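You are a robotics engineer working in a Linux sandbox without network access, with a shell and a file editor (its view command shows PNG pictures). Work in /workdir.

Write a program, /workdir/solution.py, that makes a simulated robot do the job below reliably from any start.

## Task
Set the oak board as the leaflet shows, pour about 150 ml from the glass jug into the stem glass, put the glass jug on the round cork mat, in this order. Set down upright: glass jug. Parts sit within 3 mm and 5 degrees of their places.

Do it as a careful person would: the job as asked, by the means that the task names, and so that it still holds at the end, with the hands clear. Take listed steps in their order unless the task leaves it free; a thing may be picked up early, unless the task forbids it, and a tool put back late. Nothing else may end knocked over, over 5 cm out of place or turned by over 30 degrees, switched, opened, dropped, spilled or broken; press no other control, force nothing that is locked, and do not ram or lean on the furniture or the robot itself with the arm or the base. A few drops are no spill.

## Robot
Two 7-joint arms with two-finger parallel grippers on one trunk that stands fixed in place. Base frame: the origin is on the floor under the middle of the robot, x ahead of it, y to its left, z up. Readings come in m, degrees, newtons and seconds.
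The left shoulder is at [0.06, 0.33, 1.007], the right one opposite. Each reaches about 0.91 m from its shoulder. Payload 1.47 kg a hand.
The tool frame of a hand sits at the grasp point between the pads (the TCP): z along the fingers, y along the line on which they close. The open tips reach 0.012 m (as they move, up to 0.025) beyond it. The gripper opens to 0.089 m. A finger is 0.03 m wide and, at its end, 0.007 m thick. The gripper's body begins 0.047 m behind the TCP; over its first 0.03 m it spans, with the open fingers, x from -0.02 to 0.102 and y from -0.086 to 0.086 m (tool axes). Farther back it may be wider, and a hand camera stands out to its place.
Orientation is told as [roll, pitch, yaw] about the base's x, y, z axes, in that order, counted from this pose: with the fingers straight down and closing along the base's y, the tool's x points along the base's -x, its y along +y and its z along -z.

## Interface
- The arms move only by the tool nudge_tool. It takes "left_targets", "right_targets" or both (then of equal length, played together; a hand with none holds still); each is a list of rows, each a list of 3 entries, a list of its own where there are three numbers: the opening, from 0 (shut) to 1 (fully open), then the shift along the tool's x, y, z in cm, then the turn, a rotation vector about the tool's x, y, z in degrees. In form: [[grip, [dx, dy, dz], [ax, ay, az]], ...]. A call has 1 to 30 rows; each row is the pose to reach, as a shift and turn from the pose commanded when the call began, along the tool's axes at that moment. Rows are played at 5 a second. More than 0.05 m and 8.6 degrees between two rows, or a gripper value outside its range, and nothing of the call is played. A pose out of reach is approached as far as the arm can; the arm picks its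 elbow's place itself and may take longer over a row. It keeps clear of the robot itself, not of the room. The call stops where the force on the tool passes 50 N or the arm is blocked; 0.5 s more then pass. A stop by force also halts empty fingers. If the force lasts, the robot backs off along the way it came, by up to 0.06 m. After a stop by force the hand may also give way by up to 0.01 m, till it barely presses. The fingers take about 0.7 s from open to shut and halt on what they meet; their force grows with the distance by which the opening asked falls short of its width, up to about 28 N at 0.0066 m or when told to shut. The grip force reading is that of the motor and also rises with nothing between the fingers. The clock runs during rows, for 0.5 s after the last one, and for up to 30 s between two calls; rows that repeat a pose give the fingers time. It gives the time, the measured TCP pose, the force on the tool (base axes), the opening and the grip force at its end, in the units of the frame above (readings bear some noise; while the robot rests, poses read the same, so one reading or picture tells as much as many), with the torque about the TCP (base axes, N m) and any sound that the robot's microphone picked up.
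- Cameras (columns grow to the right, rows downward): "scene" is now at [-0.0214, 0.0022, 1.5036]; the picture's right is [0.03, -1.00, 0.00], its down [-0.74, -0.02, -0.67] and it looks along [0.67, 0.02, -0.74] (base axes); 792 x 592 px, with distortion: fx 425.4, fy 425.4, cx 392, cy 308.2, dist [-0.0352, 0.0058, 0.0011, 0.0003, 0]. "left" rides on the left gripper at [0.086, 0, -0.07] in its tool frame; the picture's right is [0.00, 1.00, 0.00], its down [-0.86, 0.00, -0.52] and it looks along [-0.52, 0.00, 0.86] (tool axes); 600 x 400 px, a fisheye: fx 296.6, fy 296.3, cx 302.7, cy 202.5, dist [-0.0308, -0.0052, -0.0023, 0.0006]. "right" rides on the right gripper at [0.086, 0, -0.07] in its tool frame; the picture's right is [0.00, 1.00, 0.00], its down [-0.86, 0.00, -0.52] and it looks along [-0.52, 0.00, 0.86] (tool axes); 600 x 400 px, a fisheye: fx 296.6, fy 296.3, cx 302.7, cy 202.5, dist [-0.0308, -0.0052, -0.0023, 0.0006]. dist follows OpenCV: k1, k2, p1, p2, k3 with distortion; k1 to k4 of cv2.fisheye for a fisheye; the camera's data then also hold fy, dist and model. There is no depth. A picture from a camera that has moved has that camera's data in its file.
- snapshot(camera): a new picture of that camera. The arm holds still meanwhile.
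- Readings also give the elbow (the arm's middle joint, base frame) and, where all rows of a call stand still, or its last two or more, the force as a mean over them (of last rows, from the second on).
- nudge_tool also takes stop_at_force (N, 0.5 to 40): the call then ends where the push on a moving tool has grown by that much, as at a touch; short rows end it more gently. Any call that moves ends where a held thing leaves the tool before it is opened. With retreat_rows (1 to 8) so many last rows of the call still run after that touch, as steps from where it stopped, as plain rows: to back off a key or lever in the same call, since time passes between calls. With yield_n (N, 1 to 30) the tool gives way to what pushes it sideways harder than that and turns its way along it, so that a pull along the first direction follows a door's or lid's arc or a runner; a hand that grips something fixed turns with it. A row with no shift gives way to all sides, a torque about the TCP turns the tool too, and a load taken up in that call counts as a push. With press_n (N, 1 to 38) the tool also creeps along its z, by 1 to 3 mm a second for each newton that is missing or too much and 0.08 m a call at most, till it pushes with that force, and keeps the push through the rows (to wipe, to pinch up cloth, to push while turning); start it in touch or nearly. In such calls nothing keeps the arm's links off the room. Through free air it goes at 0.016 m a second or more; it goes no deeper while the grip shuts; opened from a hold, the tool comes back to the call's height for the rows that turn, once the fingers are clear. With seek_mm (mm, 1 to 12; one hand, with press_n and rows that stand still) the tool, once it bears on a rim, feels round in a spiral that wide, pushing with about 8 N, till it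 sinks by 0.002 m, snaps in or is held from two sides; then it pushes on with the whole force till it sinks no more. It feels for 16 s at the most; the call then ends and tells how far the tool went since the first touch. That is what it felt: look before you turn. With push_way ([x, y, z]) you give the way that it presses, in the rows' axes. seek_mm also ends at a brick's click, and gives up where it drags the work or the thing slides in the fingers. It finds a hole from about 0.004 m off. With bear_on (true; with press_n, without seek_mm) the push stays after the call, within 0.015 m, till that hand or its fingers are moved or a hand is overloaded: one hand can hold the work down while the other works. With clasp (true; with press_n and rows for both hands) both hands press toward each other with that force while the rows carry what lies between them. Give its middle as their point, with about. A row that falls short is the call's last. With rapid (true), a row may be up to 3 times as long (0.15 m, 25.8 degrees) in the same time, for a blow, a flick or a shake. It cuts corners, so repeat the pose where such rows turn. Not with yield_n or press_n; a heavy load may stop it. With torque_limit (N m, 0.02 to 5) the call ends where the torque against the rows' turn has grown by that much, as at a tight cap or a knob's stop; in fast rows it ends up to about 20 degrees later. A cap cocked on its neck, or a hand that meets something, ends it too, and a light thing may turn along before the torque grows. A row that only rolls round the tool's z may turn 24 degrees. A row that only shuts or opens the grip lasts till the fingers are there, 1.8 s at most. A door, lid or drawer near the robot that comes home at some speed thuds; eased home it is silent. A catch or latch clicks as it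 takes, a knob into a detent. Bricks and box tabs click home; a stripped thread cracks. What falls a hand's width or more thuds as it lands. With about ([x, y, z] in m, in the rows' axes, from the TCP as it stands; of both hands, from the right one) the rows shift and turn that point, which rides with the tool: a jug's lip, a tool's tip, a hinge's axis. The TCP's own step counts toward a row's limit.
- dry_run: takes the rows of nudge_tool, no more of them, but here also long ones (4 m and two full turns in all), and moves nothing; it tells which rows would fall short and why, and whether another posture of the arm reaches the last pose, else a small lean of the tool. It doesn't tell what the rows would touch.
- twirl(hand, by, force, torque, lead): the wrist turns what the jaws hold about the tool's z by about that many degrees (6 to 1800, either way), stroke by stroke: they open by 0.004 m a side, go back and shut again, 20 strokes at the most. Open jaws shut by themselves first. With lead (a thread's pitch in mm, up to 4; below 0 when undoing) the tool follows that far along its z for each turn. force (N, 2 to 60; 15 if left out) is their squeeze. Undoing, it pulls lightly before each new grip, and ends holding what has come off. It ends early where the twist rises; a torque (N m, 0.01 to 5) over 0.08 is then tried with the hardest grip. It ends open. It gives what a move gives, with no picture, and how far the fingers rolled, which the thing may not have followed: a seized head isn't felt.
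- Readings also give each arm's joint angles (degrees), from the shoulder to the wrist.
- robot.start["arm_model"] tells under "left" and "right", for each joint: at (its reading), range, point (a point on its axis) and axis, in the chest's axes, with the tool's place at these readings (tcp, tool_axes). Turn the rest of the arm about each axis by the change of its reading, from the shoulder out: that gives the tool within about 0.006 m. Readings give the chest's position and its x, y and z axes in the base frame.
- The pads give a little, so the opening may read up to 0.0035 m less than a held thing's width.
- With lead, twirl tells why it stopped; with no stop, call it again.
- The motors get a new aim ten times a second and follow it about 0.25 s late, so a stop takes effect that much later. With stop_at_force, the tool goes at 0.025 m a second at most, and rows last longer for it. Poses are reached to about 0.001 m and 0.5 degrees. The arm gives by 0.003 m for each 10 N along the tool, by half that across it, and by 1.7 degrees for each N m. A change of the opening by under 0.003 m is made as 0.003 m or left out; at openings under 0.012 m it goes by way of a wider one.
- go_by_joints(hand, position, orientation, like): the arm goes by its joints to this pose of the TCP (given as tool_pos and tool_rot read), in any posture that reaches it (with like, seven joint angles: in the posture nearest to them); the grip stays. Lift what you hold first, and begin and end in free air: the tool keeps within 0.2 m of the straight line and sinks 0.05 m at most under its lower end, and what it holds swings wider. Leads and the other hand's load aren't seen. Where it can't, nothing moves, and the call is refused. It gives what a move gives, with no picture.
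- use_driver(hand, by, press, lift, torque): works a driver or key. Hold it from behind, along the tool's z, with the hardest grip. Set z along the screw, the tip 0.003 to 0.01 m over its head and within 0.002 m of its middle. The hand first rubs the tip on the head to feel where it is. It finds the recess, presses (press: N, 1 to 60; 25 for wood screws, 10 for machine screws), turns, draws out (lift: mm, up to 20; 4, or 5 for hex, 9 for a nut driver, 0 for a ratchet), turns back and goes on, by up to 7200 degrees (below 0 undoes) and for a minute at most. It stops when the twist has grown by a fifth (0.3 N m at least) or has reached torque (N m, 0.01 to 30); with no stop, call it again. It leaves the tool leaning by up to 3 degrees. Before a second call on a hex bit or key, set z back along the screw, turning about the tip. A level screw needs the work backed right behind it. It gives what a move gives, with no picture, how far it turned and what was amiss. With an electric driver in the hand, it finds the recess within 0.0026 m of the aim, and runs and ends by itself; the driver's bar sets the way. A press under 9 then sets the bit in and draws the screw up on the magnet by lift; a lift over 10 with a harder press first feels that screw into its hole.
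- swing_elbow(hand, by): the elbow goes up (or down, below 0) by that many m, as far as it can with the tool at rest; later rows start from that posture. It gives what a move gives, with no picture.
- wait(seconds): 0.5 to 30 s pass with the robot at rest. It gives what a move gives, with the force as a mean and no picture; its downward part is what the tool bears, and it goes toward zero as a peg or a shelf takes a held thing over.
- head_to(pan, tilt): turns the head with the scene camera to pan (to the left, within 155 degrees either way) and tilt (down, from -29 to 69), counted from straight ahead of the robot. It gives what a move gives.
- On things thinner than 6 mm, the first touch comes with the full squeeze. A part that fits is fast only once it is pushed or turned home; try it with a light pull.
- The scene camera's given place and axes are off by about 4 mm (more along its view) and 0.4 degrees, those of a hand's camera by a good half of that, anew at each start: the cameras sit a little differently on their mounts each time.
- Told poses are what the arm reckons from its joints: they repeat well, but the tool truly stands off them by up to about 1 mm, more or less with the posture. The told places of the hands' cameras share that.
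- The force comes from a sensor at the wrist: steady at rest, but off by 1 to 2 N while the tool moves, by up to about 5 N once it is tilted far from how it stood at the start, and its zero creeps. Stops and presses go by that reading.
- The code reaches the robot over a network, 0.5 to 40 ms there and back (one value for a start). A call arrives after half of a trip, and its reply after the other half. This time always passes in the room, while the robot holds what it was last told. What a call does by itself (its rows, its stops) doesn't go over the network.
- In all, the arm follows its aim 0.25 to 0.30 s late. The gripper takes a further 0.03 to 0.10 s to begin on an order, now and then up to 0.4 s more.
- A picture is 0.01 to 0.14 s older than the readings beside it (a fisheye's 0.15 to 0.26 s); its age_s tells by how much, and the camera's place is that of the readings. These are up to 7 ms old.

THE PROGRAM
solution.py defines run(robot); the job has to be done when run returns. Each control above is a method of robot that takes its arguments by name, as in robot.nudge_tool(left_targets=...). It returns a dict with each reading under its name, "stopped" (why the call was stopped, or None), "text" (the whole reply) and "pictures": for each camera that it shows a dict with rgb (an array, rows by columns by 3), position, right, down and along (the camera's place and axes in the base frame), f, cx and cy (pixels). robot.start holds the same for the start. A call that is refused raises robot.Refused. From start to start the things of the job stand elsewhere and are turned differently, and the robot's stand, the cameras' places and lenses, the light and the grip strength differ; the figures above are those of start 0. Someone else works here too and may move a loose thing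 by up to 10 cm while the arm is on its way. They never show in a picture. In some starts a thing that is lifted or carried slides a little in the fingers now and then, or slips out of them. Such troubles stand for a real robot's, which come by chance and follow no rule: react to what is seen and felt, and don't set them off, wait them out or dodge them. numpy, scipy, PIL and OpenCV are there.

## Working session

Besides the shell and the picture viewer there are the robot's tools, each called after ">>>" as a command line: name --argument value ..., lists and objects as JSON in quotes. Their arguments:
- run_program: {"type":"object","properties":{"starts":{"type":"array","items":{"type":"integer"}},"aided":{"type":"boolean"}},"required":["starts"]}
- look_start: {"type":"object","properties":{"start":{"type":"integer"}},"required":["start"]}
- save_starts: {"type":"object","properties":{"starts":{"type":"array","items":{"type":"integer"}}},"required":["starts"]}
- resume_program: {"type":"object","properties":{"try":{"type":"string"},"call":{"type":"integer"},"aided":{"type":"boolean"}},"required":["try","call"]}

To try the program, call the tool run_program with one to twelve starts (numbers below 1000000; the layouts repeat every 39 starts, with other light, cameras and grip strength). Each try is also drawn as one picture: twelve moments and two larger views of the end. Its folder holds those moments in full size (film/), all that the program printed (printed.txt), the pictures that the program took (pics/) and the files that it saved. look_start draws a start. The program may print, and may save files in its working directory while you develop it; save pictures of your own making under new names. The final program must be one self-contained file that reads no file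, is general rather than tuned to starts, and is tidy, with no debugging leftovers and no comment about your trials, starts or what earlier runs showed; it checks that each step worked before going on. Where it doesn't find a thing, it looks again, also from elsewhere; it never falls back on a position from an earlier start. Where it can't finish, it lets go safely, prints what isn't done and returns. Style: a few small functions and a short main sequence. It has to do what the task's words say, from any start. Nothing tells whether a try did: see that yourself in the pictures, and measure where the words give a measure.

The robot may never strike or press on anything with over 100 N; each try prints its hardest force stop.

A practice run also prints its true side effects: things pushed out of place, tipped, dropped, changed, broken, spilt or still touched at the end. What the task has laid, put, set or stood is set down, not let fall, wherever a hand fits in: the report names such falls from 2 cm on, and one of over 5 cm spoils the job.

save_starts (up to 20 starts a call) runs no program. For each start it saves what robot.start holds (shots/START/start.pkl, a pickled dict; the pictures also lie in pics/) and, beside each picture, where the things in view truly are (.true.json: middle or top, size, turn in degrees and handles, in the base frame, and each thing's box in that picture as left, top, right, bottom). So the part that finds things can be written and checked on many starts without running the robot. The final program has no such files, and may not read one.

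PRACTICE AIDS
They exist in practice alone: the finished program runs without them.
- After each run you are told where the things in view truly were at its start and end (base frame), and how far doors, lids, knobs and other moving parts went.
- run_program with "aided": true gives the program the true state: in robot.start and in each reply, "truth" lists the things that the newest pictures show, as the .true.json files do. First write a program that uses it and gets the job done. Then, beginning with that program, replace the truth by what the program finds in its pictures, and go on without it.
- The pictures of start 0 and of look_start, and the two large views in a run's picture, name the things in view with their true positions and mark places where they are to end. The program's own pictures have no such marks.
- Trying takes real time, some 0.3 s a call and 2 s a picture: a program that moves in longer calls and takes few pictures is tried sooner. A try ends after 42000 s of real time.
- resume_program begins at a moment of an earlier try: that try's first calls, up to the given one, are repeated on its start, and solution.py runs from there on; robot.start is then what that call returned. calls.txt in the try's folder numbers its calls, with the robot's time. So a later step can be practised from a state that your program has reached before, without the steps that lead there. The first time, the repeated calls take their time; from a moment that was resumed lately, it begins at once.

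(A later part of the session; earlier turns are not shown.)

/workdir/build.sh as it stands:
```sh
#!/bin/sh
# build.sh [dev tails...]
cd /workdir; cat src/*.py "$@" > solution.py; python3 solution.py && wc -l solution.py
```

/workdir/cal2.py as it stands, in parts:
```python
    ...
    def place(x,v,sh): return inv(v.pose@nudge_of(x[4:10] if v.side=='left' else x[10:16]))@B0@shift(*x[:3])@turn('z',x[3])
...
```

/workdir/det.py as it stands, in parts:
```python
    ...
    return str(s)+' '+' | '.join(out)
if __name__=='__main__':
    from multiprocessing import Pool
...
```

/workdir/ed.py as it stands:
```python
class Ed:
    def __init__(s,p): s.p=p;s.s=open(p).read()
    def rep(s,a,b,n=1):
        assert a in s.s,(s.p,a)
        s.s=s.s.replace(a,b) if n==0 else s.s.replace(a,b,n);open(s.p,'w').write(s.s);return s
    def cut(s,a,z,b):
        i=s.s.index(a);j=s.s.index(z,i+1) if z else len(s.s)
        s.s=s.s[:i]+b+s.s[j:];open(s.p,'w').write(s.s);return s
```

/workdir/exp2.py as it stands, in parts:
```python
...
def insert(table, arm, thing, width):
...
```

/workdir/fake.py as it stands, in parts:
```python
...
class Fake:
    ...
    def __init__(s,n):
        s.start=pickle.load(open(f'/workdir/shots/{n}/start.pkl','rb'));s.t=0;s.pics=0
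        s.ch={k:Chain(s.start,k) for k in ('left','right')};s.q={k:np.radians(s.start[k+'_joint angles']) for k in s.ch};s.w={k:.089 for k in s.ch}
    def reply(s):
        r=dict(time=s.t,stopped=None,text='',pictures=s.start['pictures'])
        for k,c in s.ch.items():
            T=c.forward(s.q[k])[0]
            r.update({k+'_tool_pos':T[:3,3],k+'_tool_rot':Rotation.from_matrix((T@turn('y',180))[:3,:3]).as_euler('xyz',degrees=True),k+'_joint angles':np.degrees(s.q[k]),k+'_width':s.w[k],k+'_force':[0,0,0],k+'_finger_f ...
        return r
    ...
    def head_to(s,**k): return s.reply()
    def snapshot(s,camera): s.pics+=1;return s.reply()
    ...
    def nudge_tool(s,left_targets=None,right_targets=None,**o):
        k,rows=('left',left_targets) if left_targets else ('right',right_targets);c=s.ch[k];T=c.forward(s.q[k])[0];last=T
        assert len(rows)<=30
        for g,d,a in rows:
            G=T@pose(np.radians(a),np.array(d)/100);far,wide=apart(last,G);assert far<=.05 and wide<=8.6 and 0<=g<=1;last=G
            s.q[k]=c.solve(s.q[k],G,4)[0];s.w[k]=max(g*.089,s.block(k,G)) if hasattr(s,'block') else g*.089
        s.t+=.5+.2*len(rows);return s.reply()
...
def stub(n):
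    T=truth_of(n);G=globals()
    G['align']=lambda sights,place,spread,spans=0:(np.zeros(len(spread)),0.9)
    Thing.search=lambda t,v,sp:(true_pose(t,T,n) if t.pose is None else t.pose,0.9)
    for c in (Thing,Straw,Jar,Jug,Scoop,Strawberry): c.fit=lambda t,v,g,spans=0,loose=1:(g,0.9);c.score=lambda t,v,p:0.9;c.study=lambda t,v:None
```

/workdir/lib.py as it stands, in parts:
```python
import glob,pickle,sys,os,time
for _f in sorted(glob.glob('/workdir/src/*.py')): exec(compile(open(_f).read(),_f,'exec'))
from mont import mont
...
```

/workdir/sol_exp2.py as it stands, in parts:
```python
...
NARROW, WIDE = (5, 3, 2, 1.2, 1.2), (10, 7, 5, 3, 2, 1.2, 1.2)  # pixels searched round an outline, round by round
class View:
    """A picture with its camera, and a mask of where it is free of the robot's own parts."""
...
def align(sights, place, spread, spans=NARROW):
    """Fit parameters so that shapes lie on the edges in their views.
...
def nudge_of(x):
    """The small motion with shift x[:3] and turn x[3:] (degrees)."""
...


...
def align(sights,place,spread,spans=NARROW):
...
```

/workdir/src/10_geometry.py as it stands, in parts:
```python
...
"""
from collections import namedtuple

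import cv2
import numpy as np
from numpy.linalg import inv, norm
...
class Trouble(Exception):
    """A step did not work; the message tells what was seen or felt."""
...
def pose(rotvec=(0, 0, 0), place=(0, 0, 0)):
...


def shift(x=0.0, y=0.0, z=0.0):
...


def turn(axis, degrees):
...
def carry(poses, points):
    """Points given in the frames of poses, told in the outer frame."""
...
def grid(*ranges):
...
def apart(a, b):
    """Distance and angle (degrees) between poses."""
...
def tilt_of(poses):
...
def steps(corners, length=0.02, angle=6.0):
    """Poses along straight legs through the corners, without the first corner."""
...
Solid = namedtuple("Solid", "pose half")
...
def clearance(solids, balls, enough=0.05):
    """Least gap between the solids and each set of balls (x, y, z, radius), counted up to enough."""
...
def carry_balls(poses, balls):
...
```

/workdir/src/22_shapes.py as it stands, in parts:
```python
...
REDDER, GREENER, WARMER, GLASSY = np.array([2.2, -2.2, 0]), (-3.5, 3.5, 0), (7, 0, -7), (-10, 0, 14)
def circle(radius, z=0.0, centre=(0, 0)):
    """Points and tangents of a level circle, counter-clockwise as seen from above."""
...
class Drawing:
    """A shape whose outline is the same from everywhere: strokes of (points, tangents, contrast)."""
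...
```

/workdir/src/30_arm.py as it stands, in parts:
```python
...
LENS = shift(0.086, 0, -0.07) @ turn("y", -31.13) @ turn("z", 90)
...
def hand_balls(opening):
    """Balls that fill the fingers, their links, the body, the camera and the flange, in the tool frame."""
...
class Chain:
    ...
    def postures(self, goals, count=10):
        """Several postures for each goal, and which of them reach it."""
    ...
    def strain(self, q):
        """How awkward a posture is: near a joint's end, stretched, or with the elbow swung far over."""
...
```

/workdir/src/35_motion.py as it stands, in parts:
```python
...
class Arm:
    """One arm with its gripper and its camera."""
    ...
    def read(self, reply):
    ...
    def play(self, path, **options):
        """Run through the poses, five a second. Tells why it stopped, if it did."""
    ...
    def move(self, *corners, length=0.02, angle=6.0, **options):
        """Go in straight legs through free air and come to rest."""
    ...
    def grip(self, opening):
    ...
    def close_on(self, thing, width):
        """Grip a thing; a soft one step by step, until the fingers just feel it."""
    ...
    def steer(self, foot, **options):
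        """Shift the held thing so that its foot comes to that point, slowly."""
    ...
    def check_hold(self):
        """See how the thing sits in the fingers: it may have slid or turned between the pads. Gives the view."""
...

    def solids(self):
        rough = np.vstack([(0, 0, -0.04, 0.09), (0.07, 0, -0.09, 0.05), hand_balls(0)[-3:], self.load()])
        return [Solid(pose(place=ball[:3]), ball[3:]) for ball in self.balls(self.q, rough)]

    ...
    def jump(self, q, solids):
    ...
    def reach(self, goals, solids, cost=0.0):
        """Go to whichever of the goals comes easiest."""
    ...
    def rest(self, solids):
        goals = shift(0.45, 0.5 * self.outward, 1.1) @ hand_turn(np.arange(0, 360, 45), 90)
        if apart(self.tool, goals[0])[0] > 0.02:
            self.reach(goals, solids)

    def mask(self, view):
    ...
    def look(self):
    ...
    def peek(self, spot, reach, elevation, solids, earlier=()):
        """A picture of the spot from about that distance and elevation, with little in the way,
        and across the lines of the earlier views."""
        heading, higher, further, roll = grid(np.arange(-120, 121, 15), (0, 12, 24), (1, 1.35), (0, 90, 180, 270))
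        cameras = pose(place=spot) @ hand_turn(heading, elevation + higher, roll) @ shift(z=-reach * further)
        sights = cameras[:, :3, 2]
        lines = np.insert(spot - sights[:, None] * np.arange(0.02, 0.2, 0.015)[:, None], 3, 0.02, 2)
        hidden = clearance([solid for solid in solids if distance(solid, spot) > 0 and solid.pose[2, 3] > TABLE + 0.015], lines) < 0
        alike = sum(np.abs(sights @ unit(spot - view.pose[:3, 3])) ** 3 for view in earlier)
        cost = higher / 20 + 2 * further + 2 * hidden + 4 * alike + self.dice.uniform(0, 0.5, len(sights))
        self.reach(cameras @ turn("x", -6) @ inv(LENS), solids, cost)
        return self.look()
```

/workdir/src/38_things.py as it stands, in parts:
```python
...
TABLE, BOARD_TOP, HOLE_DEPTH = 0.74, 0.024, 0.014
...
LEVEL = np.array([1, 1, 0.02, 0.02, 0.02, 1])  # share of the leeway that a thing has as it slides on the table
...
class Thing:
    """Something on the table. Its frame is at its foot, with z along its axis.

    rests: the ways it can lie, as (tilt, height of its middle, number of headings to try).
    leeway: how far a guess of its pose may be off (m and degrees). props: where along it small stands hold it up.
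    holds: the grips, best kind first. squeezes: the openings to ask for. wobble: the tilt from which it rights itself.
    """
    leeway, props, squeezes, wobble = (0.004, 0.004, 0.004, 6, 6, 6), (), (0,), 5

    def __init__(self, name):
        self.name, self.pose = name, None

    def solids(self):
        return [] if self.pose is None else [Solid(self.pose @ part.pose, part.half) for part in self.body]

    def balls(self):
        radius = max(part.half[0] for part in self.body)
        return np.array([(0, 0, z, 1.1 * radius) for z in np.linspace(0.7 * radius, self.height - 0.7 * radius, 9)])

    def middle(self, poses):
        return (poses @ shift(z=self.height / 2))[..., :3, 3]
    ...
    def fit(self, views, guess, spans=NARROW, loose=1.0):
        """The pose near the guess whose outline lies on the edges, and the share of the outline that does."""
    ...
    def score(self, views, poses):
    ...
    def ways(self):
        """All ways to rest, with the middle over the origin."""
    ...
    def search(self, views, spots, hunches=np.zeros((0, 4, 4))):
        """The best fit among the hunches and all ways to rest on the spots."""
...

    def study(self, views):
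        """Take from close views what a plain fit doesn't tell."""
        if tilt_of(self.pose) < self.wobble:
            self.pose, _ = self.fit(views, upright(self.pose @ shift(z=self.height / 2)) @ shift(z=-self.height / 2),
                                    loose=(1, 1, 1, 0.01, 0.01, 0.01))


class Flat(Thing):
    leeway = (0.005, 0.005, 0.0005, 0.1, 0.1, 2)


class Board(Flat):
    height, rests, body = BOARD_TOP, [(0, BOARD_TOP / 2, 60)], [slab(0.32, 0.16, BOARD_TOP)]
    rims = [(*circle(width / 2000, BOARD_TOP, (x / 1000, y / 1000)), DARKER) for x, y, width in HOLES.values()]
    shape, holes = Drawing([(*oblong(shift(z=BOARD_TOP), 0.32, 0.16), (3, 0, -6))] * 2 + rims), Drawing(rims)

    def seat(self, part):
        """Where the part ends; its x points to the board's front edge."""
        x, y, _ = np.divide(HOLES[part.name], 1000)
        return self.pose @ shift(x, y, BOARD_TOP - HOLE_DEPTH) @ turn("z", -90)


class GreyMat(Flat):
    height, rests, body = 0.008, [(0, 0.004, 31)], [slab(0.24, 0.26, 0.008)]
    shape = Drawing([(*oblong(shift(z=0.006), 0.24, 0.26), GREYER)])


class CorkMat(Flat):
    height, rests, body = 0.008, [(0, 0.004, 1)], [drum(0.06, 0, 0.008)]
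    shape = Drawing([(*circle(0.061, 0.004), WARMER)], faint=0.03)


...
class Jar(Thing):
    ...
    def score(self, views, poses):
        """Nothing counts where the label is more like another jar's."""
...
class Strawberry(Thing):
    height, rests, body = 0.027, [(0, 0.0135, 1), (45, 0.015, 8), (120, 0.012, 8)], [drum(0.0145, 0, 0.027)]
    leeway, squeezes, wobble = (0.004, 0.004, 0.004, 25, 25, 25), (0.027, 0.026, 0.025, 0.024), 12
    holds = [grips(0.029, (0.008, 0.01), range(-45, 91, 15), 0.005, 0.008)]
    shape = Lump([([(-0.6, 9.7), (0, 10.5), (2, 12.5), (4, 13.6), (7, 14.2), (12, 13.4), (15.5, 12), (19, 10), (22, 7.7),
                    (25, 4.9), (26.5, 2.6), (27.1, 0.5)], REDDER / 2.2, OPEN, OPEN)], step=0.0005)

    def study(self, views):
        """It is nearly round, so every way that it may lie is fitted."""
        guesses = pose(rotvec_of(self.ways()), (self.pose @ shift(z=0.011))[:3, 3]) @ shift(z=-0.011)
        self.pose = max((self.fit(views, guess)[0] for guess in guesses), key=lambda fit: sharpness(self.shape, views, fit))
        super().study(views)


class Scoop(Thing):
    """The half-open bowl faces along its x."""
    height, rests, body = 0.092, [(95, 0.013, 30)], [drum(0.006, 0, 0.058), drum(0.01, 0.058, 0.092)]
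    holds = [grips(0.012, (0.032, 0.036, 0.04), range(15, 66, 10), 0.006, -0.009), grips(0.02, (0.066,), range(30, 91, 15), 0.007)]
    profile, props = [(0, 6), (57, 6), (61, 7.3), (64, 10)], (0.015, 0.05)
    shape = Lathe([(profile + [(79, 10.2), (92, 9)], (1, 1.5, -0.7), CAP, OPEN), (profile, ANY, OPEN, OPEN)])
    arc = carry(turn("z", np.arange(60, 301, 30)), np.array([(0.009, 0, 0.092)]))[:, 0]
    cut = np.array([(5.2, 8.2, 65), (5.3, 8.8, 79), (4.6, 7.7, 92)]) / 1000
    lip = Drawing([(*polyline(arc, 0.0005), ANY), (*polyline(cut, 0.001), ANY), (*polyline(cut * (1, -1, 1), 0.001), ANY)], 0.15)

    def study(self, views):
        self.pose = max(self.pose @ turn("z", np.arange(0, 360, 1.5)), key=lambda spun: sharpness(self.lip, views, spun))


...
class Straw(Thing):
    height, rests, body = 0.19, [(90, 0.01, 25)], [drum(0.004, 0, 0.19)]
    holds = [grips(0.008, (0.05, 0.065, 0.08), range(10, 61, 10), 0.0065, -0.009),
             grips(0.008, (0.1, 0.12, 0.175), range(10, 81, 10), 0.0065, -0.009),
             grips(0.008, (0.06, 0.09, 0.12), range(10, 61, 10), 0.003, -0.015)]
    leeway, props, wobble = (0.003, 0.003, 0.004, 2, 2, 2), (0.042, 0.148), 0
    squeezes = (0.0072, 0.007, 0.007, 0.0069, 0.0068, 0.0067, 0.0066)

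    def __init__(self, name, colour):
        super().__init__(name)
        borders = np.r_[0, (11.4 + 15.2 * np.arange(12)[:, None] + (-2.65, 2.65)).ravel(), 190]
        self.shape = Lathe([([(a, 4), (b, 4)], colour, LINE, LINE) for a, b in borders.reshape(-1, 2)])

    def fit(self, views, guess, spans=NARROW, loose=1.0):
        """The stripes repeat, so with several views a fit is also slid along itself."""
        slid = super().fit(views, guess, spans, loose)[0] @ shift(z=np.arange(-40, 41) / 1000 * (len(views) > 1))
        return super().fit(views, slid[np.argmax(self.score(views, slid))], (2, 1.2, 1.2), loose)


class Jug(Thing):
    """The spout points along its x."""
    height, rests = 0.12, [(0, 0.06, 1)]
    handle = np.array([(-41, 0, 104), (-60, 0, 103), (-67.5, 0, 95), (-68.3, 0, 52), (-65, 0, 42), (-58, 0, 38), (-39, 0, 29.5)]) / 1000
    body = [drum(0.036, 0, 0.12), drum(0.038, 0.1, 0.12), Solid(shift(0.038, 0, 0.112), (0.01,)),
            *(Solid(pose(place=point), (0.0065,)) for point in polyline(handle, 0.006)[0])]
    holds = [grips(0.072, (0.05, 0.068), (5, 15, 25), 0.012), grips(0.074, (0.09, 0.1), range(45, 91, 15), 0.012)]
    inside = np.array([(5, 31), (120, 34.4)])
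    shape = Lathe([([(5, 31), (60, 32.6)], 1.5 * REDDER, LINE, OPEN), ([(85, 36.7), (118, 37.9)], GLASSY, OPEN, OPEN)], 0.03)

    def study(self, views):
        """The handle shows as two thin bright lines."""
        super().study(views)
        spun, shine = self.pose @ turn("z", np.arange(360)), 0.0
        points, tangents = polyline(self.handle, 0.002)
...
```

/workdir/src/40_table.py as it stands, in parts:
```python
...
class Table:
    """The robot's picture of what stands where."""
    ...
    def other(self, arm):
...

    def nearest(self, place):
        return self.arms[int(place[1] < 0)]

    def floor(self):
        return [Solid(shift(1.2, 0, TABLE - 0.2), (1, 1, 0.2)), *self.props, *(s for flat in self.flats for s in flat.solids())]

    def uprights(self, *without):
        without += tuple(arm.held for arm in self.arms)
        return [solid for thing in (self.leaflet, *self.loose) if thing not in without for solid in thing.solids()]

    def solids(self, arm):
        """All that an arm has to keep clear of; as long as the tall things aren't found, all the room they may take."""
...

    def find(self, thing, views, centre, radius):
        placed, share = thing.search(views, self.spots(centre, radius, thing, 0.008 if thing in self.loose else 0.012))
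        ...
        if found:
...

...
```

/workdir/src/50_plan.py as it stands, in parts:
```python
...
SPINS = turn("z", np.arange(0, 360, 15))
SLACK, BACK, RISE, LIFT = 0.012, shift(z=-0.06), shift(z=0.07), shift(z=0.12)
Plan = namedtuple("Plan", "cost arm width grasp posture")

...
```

View /workdir/start0/pics/000_scene.png

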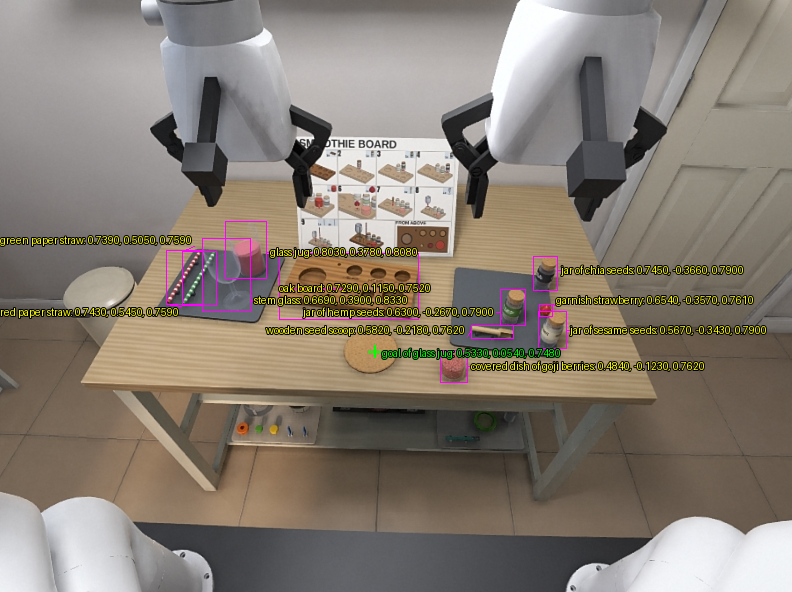

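```bash
cd /workdir && cp -r src src_bak1 && cat > /tmp/e.py <<'EOF'
import sys;sys.path.insert(0,'/workdir')
from ed import Ed
e=Ed('src/38_things.py')
e.rep('''    holds: the grips, best kind first. squeezes: the openings to ask for. wobble: the tilt from which it rights itself.
    """
    leeway, props, squeezes, wobble = (0.004, 0.004, 0.004, 6, 6, 6), (), (0,), 5
''','''    holds: the grips, best kind first. squeezes: the openings to ask for. wobble: the tilt from which it rights itself.
    ends: its frames that look alike. faced: whether its spin matters. drop: how far the fingers end above its seat.
    """
    leeway, props, squeezes, wobble = (0.004, 0.004, 0.004, 6, 6, 6), (), (0,), 5
    ends, faced, drop = np.eye(4)[None], False, 0.0
''')
e.rep('''    leeway = (0.005, 0.005, 0.0005, 0.1, 0.1, 2)

''','''    leeway = (0.005, 0.005, 0.0005, 0.1, 0.1, 2)

    def refit(self, view):
        """Correct the pose from a close view; gives the change."""
        x, share = align([(view, self.marks)], lambda x, *_: inv(view.pose) @ self.pose @ nudge_of(x),
                         (0.002, 0.002, 0.0005, 0.05, 0.05, 0.5))
        if share < 0.15:
            raise Trouble(f"the {self.name} is not where it was")
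        before, self.pose = self.pose, self.pose @ nudge_of(x)
        return self.pose @ inv(before)

    def seats(self, thing):
        """Whether the thing is at its place."""
        seat = self.seat(thing)
        turned = apart(thing.pose, seat)[1] if isinstance(thing, Scoop) else tilt_of(thing.pose)
        return norm(thing.middle(thing.pose) - thing.middle(seat)) < 0.003 and turned < 4.5

''')
e.rep("shape, holes = Drawing","shape, marks = Drawing")
e.rep('''    shape = Drawing([(*circle(0.061, 0.004), WARMER)], faint=0.03)
''','''    shape = marks = Drawing([(*circle(0.061, 0.004), WARMER)], faint=0.03)

    def seat(self, _):
        return self.pose @ shift(z=self.height)
''')
e.rep("leeway, squeezes, wobble = (0.004, 0.004, 0.004, 25, 25, 25), (0.027, 0.026, 0.025, 0.024), 12","leeway, squeezes, wobble, drop = (0.004, 0.004, 0.004, 25, 25, 25), (0.027, 0.026, 0.025, 0.024), 12, 0.016")
e.rep("profile, props = [(0, 6), (57, 6), (61, 7.3), (64, 10)], (0.015, 0.05)","profile, props, faced = [(0, 6), (57, 6), (61, 7.3), (64, 10)], (0.015, 0.05), True")
e.rep('''0.0067, 0.0066)
''','''0.0067, 0.0066)
    ends = shift(z=(0, height)) @ turn("x", (0, 180))
''')
e.rep("height, rests = 0.12, [(0, 0.06, 1)]","height, rests, faced = 0.12, [(0, 0.06, 1)], True")
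e.rep('''    def study(self, views):
        """The handle''','''    def balls(self):
        return np.vstack([super().balls(), np.insert(self.handle, 3, 0.01, 1)])

    def study(self, views):
        """The handle''')
e.rep("[(5, 31), (60, 32.6)], 1.5 * REDDER","[(4, 31.5), (60, 33.2)], 1.5 * REDDER")

e=Ed('src/35_motion.py')
e.rep("        if apart(self.tool, goals[0])[0] > 0.02:","        if not self.held and apart(self.tool, goals[0])[0] > 0.02:")
e.rep('''        cost = higher / 20 + 2 * further + 2 * hidden + 4 * alike + self.dice.uniform(0, 0.5, len(sights))
        self.reach(cameras @ turn("x", -6) @ inv(LENS), solids, cost)
''','''        tools = cameras @ turn("x", -6) @ inv(LENS)
        low = tools[:, 2, 3] < 2 * spot[2] - TABLE + 0.02
        self.reach(tools, solids, higher / 20 + 2 * further + 2 * hidden + 4 * alike + low + self.dice.uniform(0, 0.5, len(low)))
''')

e=Ed('src/40_table.py')
e.cut("    def nearest(","    def floor(",'''    def holder(self, thing):
        return next((arm for arm in self.arms if arm.held is thing), None)

    def nearest(self, place):
        """The arm on that side, unless it is busy."""
        return min(self.arms, key=lambda arm: (arm.held is not None, -arm.outward * place[1]))

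''')
e.cut("    def uprights(","    def solids(",'''    def uprights(self, *without):
        return [solid for thing in (self.leaflet, *self.loose) if thing not in without and not self.holder(thing)
                for solid in thing.solids()]

''')
e.cut("    def find(",None,'''    def parking(self, thing):
        """Some poses in which the thing would rest on a mat with room round it; the cork mat is kept for the jug's end."""
        across, dice = np.linspace(-0.07, 0.07, 7), self.arms[0].dice
        spots = np.vstack([carry(mat.pose, np.column_stack(grid(across, across, mat.height))) for mat in self.mats]
                          + [self.cork.seat(thing)[:3, 3]] * (thing is not self.jug))
        poses = (pose(place=spots)[:, None] @ thing.ways()).reshape(-1, 4, 4)
        poses = poses @ turn("z", dice.uniform(0, 360, len(poses)))
        room = clearance(self.uprights(thing) + self.props, carry_balls(poses, thing.balls()))
        cost = 0.05 * apart(poses, thing.pose)[0] - room + dice.uniform(0, 0.02, len(poses))
        return poses[room > 0.015][np.argsort(cost[room > 0.015])[:30]]

    def find(self, thing, views, centre, radius):
        hunches = [] if thing.pose is None else [thing.pose]
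        hunches += [self.board.seat(thing)] if thing in self.parts else []
        placed, share = thing.search(views, self.spots(centre, radius, thing, 0.008 if thing in self.loose else 0.012), hunches)
        found = share > 0.25 and thing.score(views, placed) > 0.35
        if found:
            thing.pose = placed
        return found

    def rest(self, *arms):
        for arm in arms or self.arms:
            arm.rest(self.solids(arm))

    def overview(self):
        self.rest()
        view = View(self.robot.snapshot(camera="scene")["pictures"]["scene"])
        view.pose = view.pose @ self.head_error
        for arm in self.arms:
            arm.mask(view)
        return view

    def look_round(self, spot, reach=0.37, elevations=(58, 58, 58)):
        """Pictures of a spot from several sides."""
        arm, views = self.nearest(spot), []
        self.rest(self.other(arm))
        for elevation in elevations:
            views.append(arm.peek(spot, reach, elevation, self.solids(arm), views))
        return views

    def survey(self):
        """Find everything: the board from the head, then each side of it from the hands."""
        self.robot.head_to(pan=0, tilt=52)
        above = self.overview()
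        if not self.find(self.board, [above], (0.65, 0), 0.3):
            self.seek(self.board)
        centre = self.board.pose[:3, 3]
        sides = [centre + (-0.09, 0.35 * arm.outward, 0.03) for arm in self.arms]
        close = [self.look_round(side) for side in sides]
        self.board.pose, _ = self.board.fit(close[0] + close[1], self.board.pose, WIDE)
        error, _ = align([(above, self.board.shape)], lambda x, *_: inv(above.pose @ nudge_of(x)) @ self.board.pose,
                         [0.004] * 3 + [0.4] * 3, WIDE)
        above.pose, self.head_error = above.pose @ nudge_of(error), self.head_error @ nudge_of(error)
        both = [above] + close[0] + close[1]
        where = {self.mats[0]: (close[0], sides[0], 0.2), self.mats[1]: (close[1], sides[1], 0.2),
                 self.leaflet: (both, centre + (0.15, 0, 0), 0.17), self.cork: (both, centre - (0.2, 0, 0), 0.25)}
        for thing in (*where, *self.loose):
            side = int(not isinstance(thing, (Jug, Glass, Straw)))
            if not self.find(thing, *where.get(thing, ([above] + close[side], sides[side], 0.33))):
                self.seek(thing)
            heading = np.degrees(np.arctan2(thing.pose[1, 2], thing.pose[0, 2]))
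            self.props += [Solid(shift(*(thing.pose @ shift(z=z))[:2, 3], TABLE + 0.01) @ turn("z", heading), (0.005, 0.011, 0.01))
                           for z in thing.props]
        return True

    def seek(self, thing):
        """Look for a thing from above: where it was last, then all over the table."""
        last = [] if thing.pose is None else [thing.middle(thing.pose)[:2]]
        for x, y in (*last, (0.55, 0), (0.6, 0.4), (0.6, -0.4)):
            views = self.look_round(np.array([x, y, TABLE + 0.03]))
            if self.find(thing, views + [self.overview()], (x, y), 0.33):
                return
        raise Trouble(f"the {thing.name} is nowhere to be seen")

    def follow(self, thing, views, loose=1.0):
        """Correct a thing's pose from new views. Tells whether they show it there."""
        placed, share = thing.fit(views, thing.pose, WIDE, loose)
        found = share > 0.3 and thing.score(views, placed) > 0.25
        if found:
            thing.pose = placed
        return found

    def review(self, views):
        """Look for whatever these views should show in its place and don't."""

    def inspect(self, thing):
        """Look closely at a thing."""
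        for _ in range(3):
            views = self.look_round(thing.middle(thing.pose), 0.14 + thing.height / 2, (35, 35, 65))
            if self.follow(thing, views):
                thing.study(views)
                return self.review(views)
            self.seek(thing)
        raise Trouble(f"the {thing.name} does not show in close views")
''')

e=Ed('src/50_plan.py')
e.cut("Plan = namedtuple",None,'''Plan = namedtuple("Plan", "cost arm width placed grasp posture")


def way_in(grasps):
    """From above, along the fingers to the grasps, then straight up. Setting down goes the other way."""
    return np.concatenate([[RISE @ grasps @ BACK], steps([RISE @ grasps @ BACK, grasps @ BACK, grasps, LIFT @ grasps], 0.031)])


def way_over(start, end):
    """The corners of a way over the top of all that stands on the board."""
    start, end = np.broadcast_arrays(start, end)
    return [start, *(shift(z=TABLE + 0.31 - low[..., 2, 3]) @ low for low in (start, end)), end]


def appraise(table, arm, thing, width, paths, posture=None):
    """What each path costs (infinite if the arm can't follow it freely), and the posture to begin it in."""
    floor, uprights = table.floor(), table.uprights(thing)
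    hand = np.vstack([hand_balls(width + SLACK), hand_balls(width)[[0, 2, 17, 19]]])
    hand[:, 3] += 0.005 * (hand[:, 3] > 0.02)
    cost, starts, live = np.zeros(paths.shape[1]), np.zeros((paths.shape[1], 7)), np.arange(paths.shape[1])
    for step in np.argsort(paths[:, 0, 2, 3]):
        balls = carry_balls(paths[step, live], hand)
        gap = np.where(clearance(floor, balls, 0.002) > 0.001, clearance(uprights, balls), 0)
        cost[live] = np.maximum(cost[live], (0.03 if step in (0, len(paths) - 1) else 0.012) / np.maximum(gap, 1e-6))
        live = live[gap > 0.003]
    out = np.full(len(cost), np.inf)
    if len(live):
        if posture is None:
            q, reached = arm.chain.postures(paths[0, live], 3)
            posture = q[np.arange(len(q)), np.argmin(np.where(reached, arm.chain.strain(q), np.inf), 1)]
        starts[live] = posture
        trail, good = arm.chain.follow(starts[live], paths[:, live])
        good &= arm.gap(trail[::2], floor + uprights, hand[-7:-4]).min(0) > 0.02
        out[live] = np.where(good, cost[live] + arm.chain.strain(trail).max(0), np.inf)
    return out, starts


def setting_down(table, thing, goal, arm, width, grasps, placed=None):
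    """For each grasp and each spin at the goal: what it costs to set the thing down so, and the posture to begin in."""
    tools = (shift(z=thing.drop) @ goal @ SPINS @ grasps[:, None]).reshape(-1, 4, 4)
    _, first, back = np.unique(np.round(tools * 2000).astype(int), axis=0, return_index=True, return_inverse=True)
    cost, starts = appraise(table, arm, thing, width, way_in(tools[first])[::-1])
    back, spun = back.reshape(len(grasps), -1), apart(SPINS[0], SPINS)[1]
    return cost[back] + thing.faced * (4 * (spun > 1) + spun / 180), starts[back]


def pour_poses(glass, headings, tilts):
    """The jug at these tilts, with its lip over the glass."""
    back, up = np.interp(tilts, (0, 30), (0.05, 0.012)), np.interp(tilts, (0, 30, 45, 70), (0.045, 0.04, 0.025, 0.015))
    tipped = shift(-back, 0, glass.height + up) @ turn("y", tilts) @ shift(-0.045, 0, -Jug.height)
    return pose(place=glass.pose[:3, 3]) @ turn("z", headings) @ tipped[:, None]


def pouring(table, arm, width, grasps, placed=None):
    """For each grasp and each heading of the spout: what it costs to pour so, and the heading.
    The way begins where the jug is placed, or else where the hand is."""
    headings = np.arange(0, 360, 15)
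    jugs = pour_poses(table.glass, headings, np.arange(0, 90, 6))
    gap = clearance(table.uprights(table.jug, table.glass), carry_balls(jugs, table.jug.balls())).min(0)
    free = gap > 0.008
    tools = jugs[:, None, free] @ grasps[:, None]
    first = arm.tool[None, None, None] if placed is None else way_in(placed @ grasps[:, None])
    path = np.concatenate([first + 0 * tools[0], steps(way_over(first[-1], tools[0]), 0.04, 10), tools])
    cost, _ = appraise(table, arm, table.jug, width, path.reshape(len(path), -1, 4, 4), arm.q if placed is None else None)
    lever = np.abs(grasps[:, 1, 1]) * (grasps[:, 2, 3] - 0.03)  # of the weight about the line through the pads
    twist = np.where((lever < 0.016) & (grasps[:, 2, 2] > -0.5), 100 * lever, np.inf)
    return cost.reshape(len(grasps), -1) + 0.012 / gap[free] + twist[:, None], headings[None, free]


def grasps_of(thing, placed, hold):
    """The grips from all sides, one of them the top side, without those where the hand meets the thing itself."""
    top = turn("z", np.degrees(np.arctan2(*-placed[2, 1::-1])) * (tilt_of(placed) > 5))
    grasps = (top @ SPINS[:, None] @ hold.tools).reshape(-1, 4, 4)
    free = clearance(thing.body, carry_balls(grasps, hand_balls(hold.width))) > -0.001
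    for back in (0, 0.015, 0.03):
        free &= clearance(thing.body, carry_balls(grasps @ shift(z=-back), hand_balls(hold.width + SLACK))) > 0.002
    return grasps[free]


def plan_pick(table, thing, lying, afterwards):
    """The best way to take the thing from where it is lying; afterwards tells what the rest then costs."""
    best = Plan(np.inf, *[None] * 5)
    near = table.nearest(lying[:3, 3])
    for arm, hold in product((near, table.other(near)), thing.holds):
        for placed in lying @ thing.ends:
            grasps = grasps_of(thing, placed, hold)
            cost, starts = appraise(table, arm, thing, hold.width, way_in(placed @ grasps))
            cost += 1.5 * (hold is not thing.holds[0])
            able = np.flatnonzero(cost < best.cost)
            if len(able):
                cost[able] += afterwards(arm, hold.width, grasps[able], placed)[0].min(1)
                i = np.argmin(cost)
                best = min(best, Plan(cost[i], arm, hold.width, placed, grasps[i], starts[i]), key=lambda plan: plan.cost)
        if best.cost < 4:
            break
    return best
''')
Ed('src/10_geometry.py').rep("from collections import namedtuple\n","from collections import namedtuple\nfrom functools import partial\nfrom itertools import product\n")
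EOF
python3 /tmp/e.py
cat > src/60_job.py <<'EOF'


# ---------------------------------------------------------------- handling

HOPS = [(radius * np.cos(a), radius * np.sin(a), 0) for radius, count in ((0, 1), (0.0007, 5), (0.0014, 9))
        for a in np.arange(count) * 4 * np.pi / count]


def take(table, thing, plan):
    """Go up to the thing, see that it is still there, grip it and lift it."""
    arm, thing.pose = plan.arm, plan.placed
    table.rest(table.other(arm))
    arm.jump(plan.posture, table.solids(arm))
    arm.grip(plan.width + SLACK)
    arm.move(thing.pose @ plan.grasp @ BACK, stop_at_force=6)
    before = arm.tool
    if not table.follow(thing, [arm.look()], 0.3 * LEVEL):
        raise Trouble(f"the {thing.name} is no longer where it was")
    try:
        arm.move(thing.pose @ plan.grasp, length=0.005, stop_at_force=5)
        arm.close_on(thing, plan.width)
    except Trouble:
        arm.move(before, length=0.008)
        raise
    arm.move(shift(z=0.02) @ arm.tool, length=0.004)
    arm.move(LIFT @ thing.pose @ plan.grasp, length=0.012)
    arm.check_hold()


def bring(table, arm, goal):
    """Carry the held thing over the goal; the jug stays upright all the way. Gives the goal with the spin chosen."""
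    grasp, thing = inv(arm.hold), arm.held
    if thing is table.jug:
        down = way_in(goal @ SPINS @ grasp)[::-1]
        cost, _ = appraise(table, arm, thing, arm.width, np.concatenate([steps(way_over(arm.tool, down[0]), 0.03), down]), arm.q)
        cost[1:] += 4 * thing.faced
    else:
        (cost,), (postures,) = setting_down(table, thing, goal, arm, arm.width, grasp[None])
    best = np.argmin(cost)
    if np.isinf(cost[best]):
        return None
    if thing is table.jug:
        arm.move(*way_over(arm.tool, down[0, best]), length=0.012, angle=3)
    else:
        arm.jump(postures[best], table.solids(arm))
    return goal @ SPINS[best]


def lower(arm, foot):
    """Lower the held thing until it stands. Where it meets a hole's rim, lift it and try a little to the side."""
    def height():
        return (arm.tool @ arm.hold)[2, 3] - foot[2] - arm.held.drop

    for aim in foot + HOPS:
        arm.steer(aim + (0, 0, HOLE_DEPTH + 0.003))
        arm.steer(aim + (0, 0, HOLE_DEPTH - 0.005), stop_at_force=3)
        arm.check_hold()
        if height() < HOLE_DEPTH - 0.003:
            for _ in range(2):
                if height() > 0.002:
                    arm.steer(aim - (0, 0, 0.002), stop_at_force=3)
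            if height() < 0.005:
                return
    raise Trouble(f"the {arm.held.name} does not go down")


def release(arm):
    arm.held.pose, arm.held = arm.tool @ arm.hold, None
    arm.grip(arm.width + SLACK)
    arm.move(arm.tool @ BACK, length=0.008)
    arm.move(RISE @ arm.tool)


def set_down(table, arm, goal, base=None):
    """Set the held thing down at the goal, which goes with the base. Tells whether the arm could get it there."""
    goal = bring(table, arm, goal)
    if goal is None:
        return False
    for height in (0.05, 0.022):
        arm.move(shift(z=height) @ goal @ inv(arm.hold), stop_at_force=6)
        view = arm.check_hold()
        goal = base.refit(view) @ goal if base else goal
    arm.move(shift(z=0.019) @ goal @ inv(arm.hold), stop_at_force=6)
    lower(arm, goal[:3, 3])
    release(arm)
    return True


def put_aside(table, arm):
    if not any(set_down(table, arm, spot) for spot in (arm.held.pose, *table.parking(arm.held))):
        raise Trouble(f"no place to put the {arm.held.name} aside")


def fetch(table, thing, afterwards):
    """Take the thing so that the rest can be done. Where it lies badly for that, only set it down in a better way."""
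    plan = plan_pick(table, thing, thing.pose, afterwards)
    if plan.arm:
        return take(table, thing, plan)
    for spot in table.parking(thing):
        if plan_pick(table, thing, spot, afterwards).cost < 8:
            plan = plan_pick(table, thing, thing.pose, partial(setting_down, table, thing, spot))
            if plan.arm:
                take(table, thing, plan)
                return set_down(table, plan.arm, spot)
    raise Trouble(f"no way to take the {thing.name}")


# ---------------------------------------------------------------- the job

def put(table, thing, base):
    """One round of putting a thing at its place. Tells whether it is seen to be there."""
    arm = table.holder(thing)
    if arm and not set_down(table, arm, base.seat(thing), base):
        put_aside(table, arm)
    table.inspect(thing)
    if base.seats(thing):
        return True
    fetch(table, thing, partial(setting_down, table, thing, base.seat(thing)))


def pour(table):
    """One round of pouring. Tells whether enough is in the glass."""
    jug, arm = table.jug, table.holder(table.jug)
    if not arm:
        table.inspect(jug)
        fetch(table, jug, partial(pouring, table))
        return False
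    (cost,), (headings,) = pouring(table, arm, arm.width, inv(arm.hold)[None])
    if np.isinf(cost.min()):
        return put_aside(table, arm)
    heading = headings[np.argmin(cost)]
    arm.move(*way_over(arm.tool, pour_poses(table.glass, heading, [0])[0, 0] @ inv(arm.hold)), length=0.012, angle=3)
    tip(table, arm, heading)
    jug.faced = False
    return True


def tip(table, arm, heading):
    pass


def recover(table):
    """Lift the hands clear and see what has changed."""
    for arm in table.arms:
        if arm.tool[2, 3] < TABLE + 0.2:
            arm.play(steps([arm.tool, shift(z=TABLE + 0.21 - arm.tool[2, 3]) @ arm.tool], 0.01))
    table.review([table.overview()])


def persist(table, step):
    """Repeat a step until it is done. Tells whether it is."""
    troubled = False
    for _ in range(12):
        try:
            if troubled:
                recover(table)
            if step():
                return True
            troubled = False
        except (Trouble, table.robot.Refused) as trouble:
            print(f"Trouble: {trouble}")
            troubled = True
    return False


def run(robot):
    table = Table(robot)
    job = {"find everything": table.survey,
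           **{f"set the {part.name}": partial(put, table, part, table.board) for part in table.parts},
           "pour 150 ml": partial(pour, table),
           "put the jug on the cork mat": partial(put, table, table.jug, table.cork)}
    while job and persist(table, next(iter(job.values()))):
        del job[next(iter(job))]
    table.rest()
    print("Not done: " + ", ".join(job) if job else "Done.")
EOF
./build.sh; grep -n "straw" runs/010_*/printed.txt runs/010_*/log.txt | tail -8; ls runs/010_*
```

```text
1314 solution.py
runs/010_start15/log.txt:14:[27 32] find red straw True score 0.74 share 0.59 err [ 0.3  0.3 -0.4] tilt 90.0/90 1.8s
runs/010_start15/log.txt:15:[27 32] find green straw True score 0.70 share 0.48 err [ 0.4  0.5 -0.6] tilt 90.0/90 1.7s
runs/010_start15/log.txt:86:[157 248] follow strawberry True score 0.59 share 0.52 err [ 0.4 -1.5 -0. ] tilt 19.8/0 0.0s
runs/010_start15/log.txt:87:[157 248] plan strawberry cost 1.78 right 0.029 pitch 90 camup -0.0 z 0.030 [ 42. -11. -31. 139.  17.  55.  85.] 0.3s
runs/010_start15/log.txt:139:[252 390] follow red straw True score 0.65 share 0.54 err [-0.2 -0.4 -0.1] tilt 90.2/90 0.1s
runs/010_start15/log.txt:140:[252 390] plan red straw cost 1.41 left 0.008 pitch 30 camup 0.9 z 0.121 [-11.  34.   0.  81.  20.  88.  38.] 0.2s
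runs/010_start15/log.txt:156:[284 442] follow green straw True score 0.56 share 0.39 err [ 1.1  1.6 -0.9] tilt 89.9/90 0.1s
runs/010_start15/log.txt:157:[284 442] plan green straw cost 1.30 left 0.008 pitch 30 camup 0.9 z 0.121 [-13.  29.  -1.  89.  19.  86.  34.] 0.3s
calls.txt
film
film.png
log.pkl
log.txt
pics
printed.txt
solution.py
```

```bash
cd /workdir && cat > /tmp/e.py <<'EOF'
import sys;sys.path.insert(0,'/workdir')
from ed import Ed
e=Ed('fake.py')
e.rep("s.w={k:.089 for k in s.ch}","s.w={k:.089 for k in s.ch};s.bw={k:0 for k in s.ch}")
e.rep("k+'_finger_force':0","k+'_finger_force':5*(s.w[k]<=s.bw[k]),k+'_mean force':[0,0,0]")
e.rep("s.w[k]=max(g*.089,s.block(k,G)) if hasattr(s,'block') else g*.089","s.w[k]=max(g*.089,s.bw[k])")
e.rep("Thing.search=lambda t,v,sp:","Thing.search=lambda t,v,sp,h=0:")
e.cut("    for c in (Thing,Straw",None,'''    for c in (Thing,Straw,Jar,Jug,Scoop,Strawberry): c.fit=lambda t,v,g,spans=0,loose=1:(g,0.9);c.score=lambda t,v,p:0.9;c.study=lambda t,v:None
    def flip(t,v): t.pose=max(t.pose@t.ends,key=lambda p:p[2,2])
    Straw.study=flip
    co=Arm.close_on
    def close_on(a,t,w): a.robot.bw[a.side]=w-.0005;co(a,t,w)
    Arm.close_on=close_on
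    gr=Arm.grip
    def grip(a,o):
        if o>a.robot.bw[a.side]+.008: a.robot.bw[a.side]=0
        gr(a,o)
    Arm.grip=grip
    class V:
        def __init__(s,p): s.pose=np.eye(4)
        def hide(s,b): pass
    G['View']=V;G['likeness']=lambda sh,v,p,c=None:np.zeros(p.shape[:-2])
''')
EOF
python3 /tmp/e.py
cat > t.py <<'EOF'
"""t.py [starts]: the whole job on the fake robot"""
import os;os.environ['OMP_NUM_THREADS']='1';os.environ['OPENBLAS_NUM_THREADS']='1'
import glob,sys
for _f in sorted(glob.glob('/workdir/src/*.py')): exec(compile(open(_f).read(),_f,'exec'))
exec(open('fake.py').read())
def one(n):
    import io,contextlib,traceback
    G=globals();stub(n);r=Fake(n);t0=time.time();out=io.StringIO();tk=take;pp=plan_pick;N=[0]
    def take2(table,thing,p):
        print('%s%s:%s%.1f%s'%(thing.name[:3],'(%d)'%N[0] if N[0]>1 else '',p.arm.side[0],p.cost,'' if p.width==thing.holds[0].width else '*'),end=' ');N[0]=0;return tk(table,thing,p)
    def pp2(*a): N[0]+=1;return pp(*a)
    G['take']=take2;G['plan_pick']=pp2;G['tip']=lambda *a:None
    G['persist']=lambda table,step:any(step() for _ in range(8))
    with contextlib.redirect_stdout(out):
        try: run(r)
        except Trouble as e: print('TROUBLE',e,[f.name for f in traceback.extract_tb(e.__traceback__)][4:])
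        except Exception: print(traceback.format_exc())
    return '%d [%.0fs %dp cpu %.0f] '%(n,r.t,r.pics,time.time()-t0)+out.getvalue().strip().replace('Done.','')
if __name__=='__main__':
    from multiprocessing import Pool
    for l in Pool(2,maxtasksperchild=1).imap(one,[int(a) for a in sys.argv[1:]] or range(39)): print(l,flush=True)
EOF
timeout 550 python3 t.py 0 1 2 3
```

```text
0 [322s 62p cpu 37] ses:r1.2 hem:r1.3 chi:r1.2 goj:r1.2 str:r1.9 TROUBLE no way to take the strawberry ['put', 'fetch']
1 [312s 62p cpu 46] ses:r1.2 hem:r1.3 chi:r1.3 goj:r1.2 str:r2.0 TROUBLE no way to take the strawberry ['put', 'fetch']
2 [311s 62p cpu 43] ses:r1.2 hem:r1.3 chi:r1.3 goj:r1.2 str:r2.0 TROUBLE no way to take the strawberry ['put', 'fetch']
3 [321s 62p cpu 39] ses:r1.2 hem:r1.2 chi:r1.3 goj:r1.2 str:r1.5 TROUBLE no way to take the strawberry ['put', 'fetch']
```

```bash
cd /workdir && python3 - <<'EOF'
from ed import Ed
e=Ed('src/60_job.py')
e.rep("def release(arm):\n    arm.held.pose, arm.held = arm.tool @ arm.hold, None","def release(arm, placed):\n    arm.held.pose, arm.held = placed, None").rep("    release(arm)\n","    release(arm, goal)\n")
EOF
timeout 3000 python3 t.py > /tmp/t.out 2>&1 & sleep 570; cat /tmp/t.out
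```

```text
0 [611s 117p cpu 90] ses:r1.2 hem:r1.3 chi:r1.2 goj:r1.2 str:r2.1 sco:r5.8 sco:l1.2 gla:l2.7* red:l3.0 gre:l1.4 TROUBLE no way to take the jug ['pour', 'fetch']
1 [601s 117p cpu 118] ses:r1.2 hem:r1.3 chi:r1.3 goj:r1.2 str:r2.1 sco:r5.6 sco:r1.7 gla:l2.8* red:l5.1 gre:l1.4 TROUBLE no way to take the jug ['pour', 'fetch']
2 [611s 117p cpu 108] ses:r1.2 hem:r1.3 chi:r1.3 goj:r1.2 str:r2.1 sco:r5.7 sco:l1.2 gla:l1.6 red:l3.1 gre:l1.5 TROUBLE no way to take the jug ['pour', 'fetch']
3 [609s 117p cpu 128] ses:r1.2 hem:r1.2 chi:r1.3 goj:r1.2 str:r1.5 sco:r5.6 sco:l1.3 gla:l2.3 red:l3.1 gre:l1.5 TROUBLE no way to take the jug ['pour', 'fetch']
4 [597s 117p cpu 124] ses:r1.2 hem:r1.2 chi:r1.2 goj:r1.2 str:r1.6 sco:r5.5 sco:r1.2 gla:l2.3 red:l3.0 gre:l1.5 TROUBLE no way to take the jug ['pour', 'fetch']
5 [553s 109p cpu 128] ses:r1.2 hem:r1.2 chi:r1.2 goj:r1.2 str:r2.1 sco:r2.1 gla:l1.8 red:l3.1 gre:l1.5 TROUBLE no way to take the jug ['pour', 'fetch']
6 [587s 117p cpu 142] ses:r1.2 hem:r1.2 chi:r1.2 goj:r1.2 str:r1.6 sco:r5.5 sco:r1.2 gla:l2.1 red:l3.0 gre:l1.5 TROUBLE no way to take the jug ['pour', 'fetch']
7 [608s 117p cpu 112] ses:r1.4 hem:r1.3 chi:r1.3 goj:r1.2 str:r2.1 sco:r5.5 sco:r1.4 gla:l2.8* red:l3.7 gre:l1.5 TROUBLE no way to take the jug ['pour', 'fetch']
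```

```bash
cd /workdir && pkill -f t.py; cat /tmp/t.out | cut -c1-170; cat > /tmp/d.py <<'EOF'
import glob,sys
for _f in sorted(glob.glob('/workdir/src/*.py')): exec(compile(open(_f).read(),_f,'exec'))
exec(open('/workdir/fake.py').read())
np.set_printoptions(precision=3,suppress=True,linewidth=200)
n=0;stub(n);r=Fake(n);table=Table(r);table.survey()
for p in table.parts: p.pose=table.board.seat(p)
jug=table.jug;arm=table.arms[0];hold=jug.holds[0]
g=grasps_of(jug,jug.pose,hold);print(len(g))
c,q=appraise(table,arm,jug,hold.width,way_in(jug.pose@g));ok=np.isfinite(c);print(ok.sum())
th=np.degrees(np.arctan2(g[:,1,2],g[:,0,2]));print(np.unique(th.round()),np.unique(th[ok].round()))
H=np.arange(0,360,15);jugs=pour_poses(table.glass,H,np.arange(0,90,6))
print(clearance(table.uprights(table.jug, table.glass), carry_balls(jugs, table.jug.balls())).min(0))
c,h=pouring(table,arm,hold.width,g[ok],jug.pose);print(h,c.min())
EOF
python3 /tmp/d.py
```

```text
0 [611s 117p cpu 90] ses:r1.2 hem:r1.3 chi:r1.2 goj:r1.2 str:r2.1 sco:r5.8 sco:l1.2 gla:l2.7* red:l3.0 gre:l1.4 TROUBLE no way to take the jug ['pour', 'fetch']
1 [601s 117p cpu 118] ses:r1.2 hem:r1.3 chi:r1.3 goj:r1.2 str:r2.1 sco:r5.6 sco:r1.7 gla:l2.8* red:l5.1 gre:l1.4 TROUBLE no way to take the jug ['pour', 'fetch']
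2 [611s 117p cpu 108] ses:r1.2 hem:r1.3 chi:r1.3 goj:r1.2 str:r2.1 sco:r5.7 sco:l1.2 gla:l1.6 red:l3.1 gre:l1.5 TROUBLE no way to take the jug ['pour', 'fetch']
3 [609s 117p cpu 128] ses:r1.2 hem:r1.2 chi:r1.3 goj:r1.2 str:r1.5 sco:r5.6 sco:l1.3 gla:l2.3 red:l3.1 gre:l1.5 TROUBLE no way to take the jug ['pour', 'fetch']
4 [597s 117p cpu 124] ses:r1.2 hem:r1.2 chi:r1.2 goj:r1.2 str:r1.6 sco:r5.5 sco:r1.2 gla:l2.3 red:l3.0 gre:l1.5 TROUBLE no way to take the jug ['pour', 'fetch']
5 [553s 109p cpu 128] ses:r1.2 hem:r1.2 chi:r1.2 goj:r1.2 str:r2.1 sco:r2.1 gla:l1.8 red:l3.1 gre:l1.5 TROUBLE no way to take the jug ['pour', 'fetch']
6 [587s 117p cpu 142] ses:r1.2 hem:r1.2 chi:r1.2 goj:r1.2 str:r1.6 sco:r5.5 sco:r1.2 gla:l2.1 red:l3.0 gre:l1.5 TROUBLE no way to take the jug ['pour', 'fetch']
7 [608s 117p cpu 112] ses:r1.4 hem:r1.3 chi:r1.3 goj:r1.2 str:r2.1 sco:r5.5 sco:r1.4 gla:l2.8* red:l3.7 gre:l1.5 TROUBLE no way to take the jug ['pour', 'fetch']
8 [599s 117p cpu 123] ses:r1.8 hem:r1.2 chi:r1.2 goj:r1.2 str:r1.7 sco:r5.6 sco:l1.3 gla:l1.5 red:l3.1 gre:l1.5 TROUBLE no way to take the jug ['pour', 'fetch']
9 [595s 117p cpu 120] ses:r1.2 hem:r1.2 chi:r1.2 goj:r1.2 str:r1.5 sco:r5.5 sco:r1.2 gla:l1.5 red:l2.9 gre:l1.5 TROUBLE no way to take the jug ['pour', 'fetch']
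10 [557s 109p cpu 114] ses:r1.2 hem:r1.3 chi:r1.2 goj:r1.2 str:r1.5 sco:r2.5 gla:l3.0* red:l3.0 gre:l1.6 TROUBLE no way to take the jug ['pour', 'fetch']
138
17
[-165. -150. -135. -120. -105.  -90.  -75.   75.   90.  105.  120.  135.  150.  165.  180.] [-165. -150.  120.  135.  150.  165.  180.]
[ 0.003 -0.016 -0.036 -0.035 -0.015 -0.008 -0.004 -0.016 -0.036 -0.035 -0.015  0.004 -0.     0.004  0.018  0.041  0.05   0.05   0.05   0.05   0.05   0.047  0.036  0.021]
[[210 225 240 255 270 285 300 315 330 345]] inf
```

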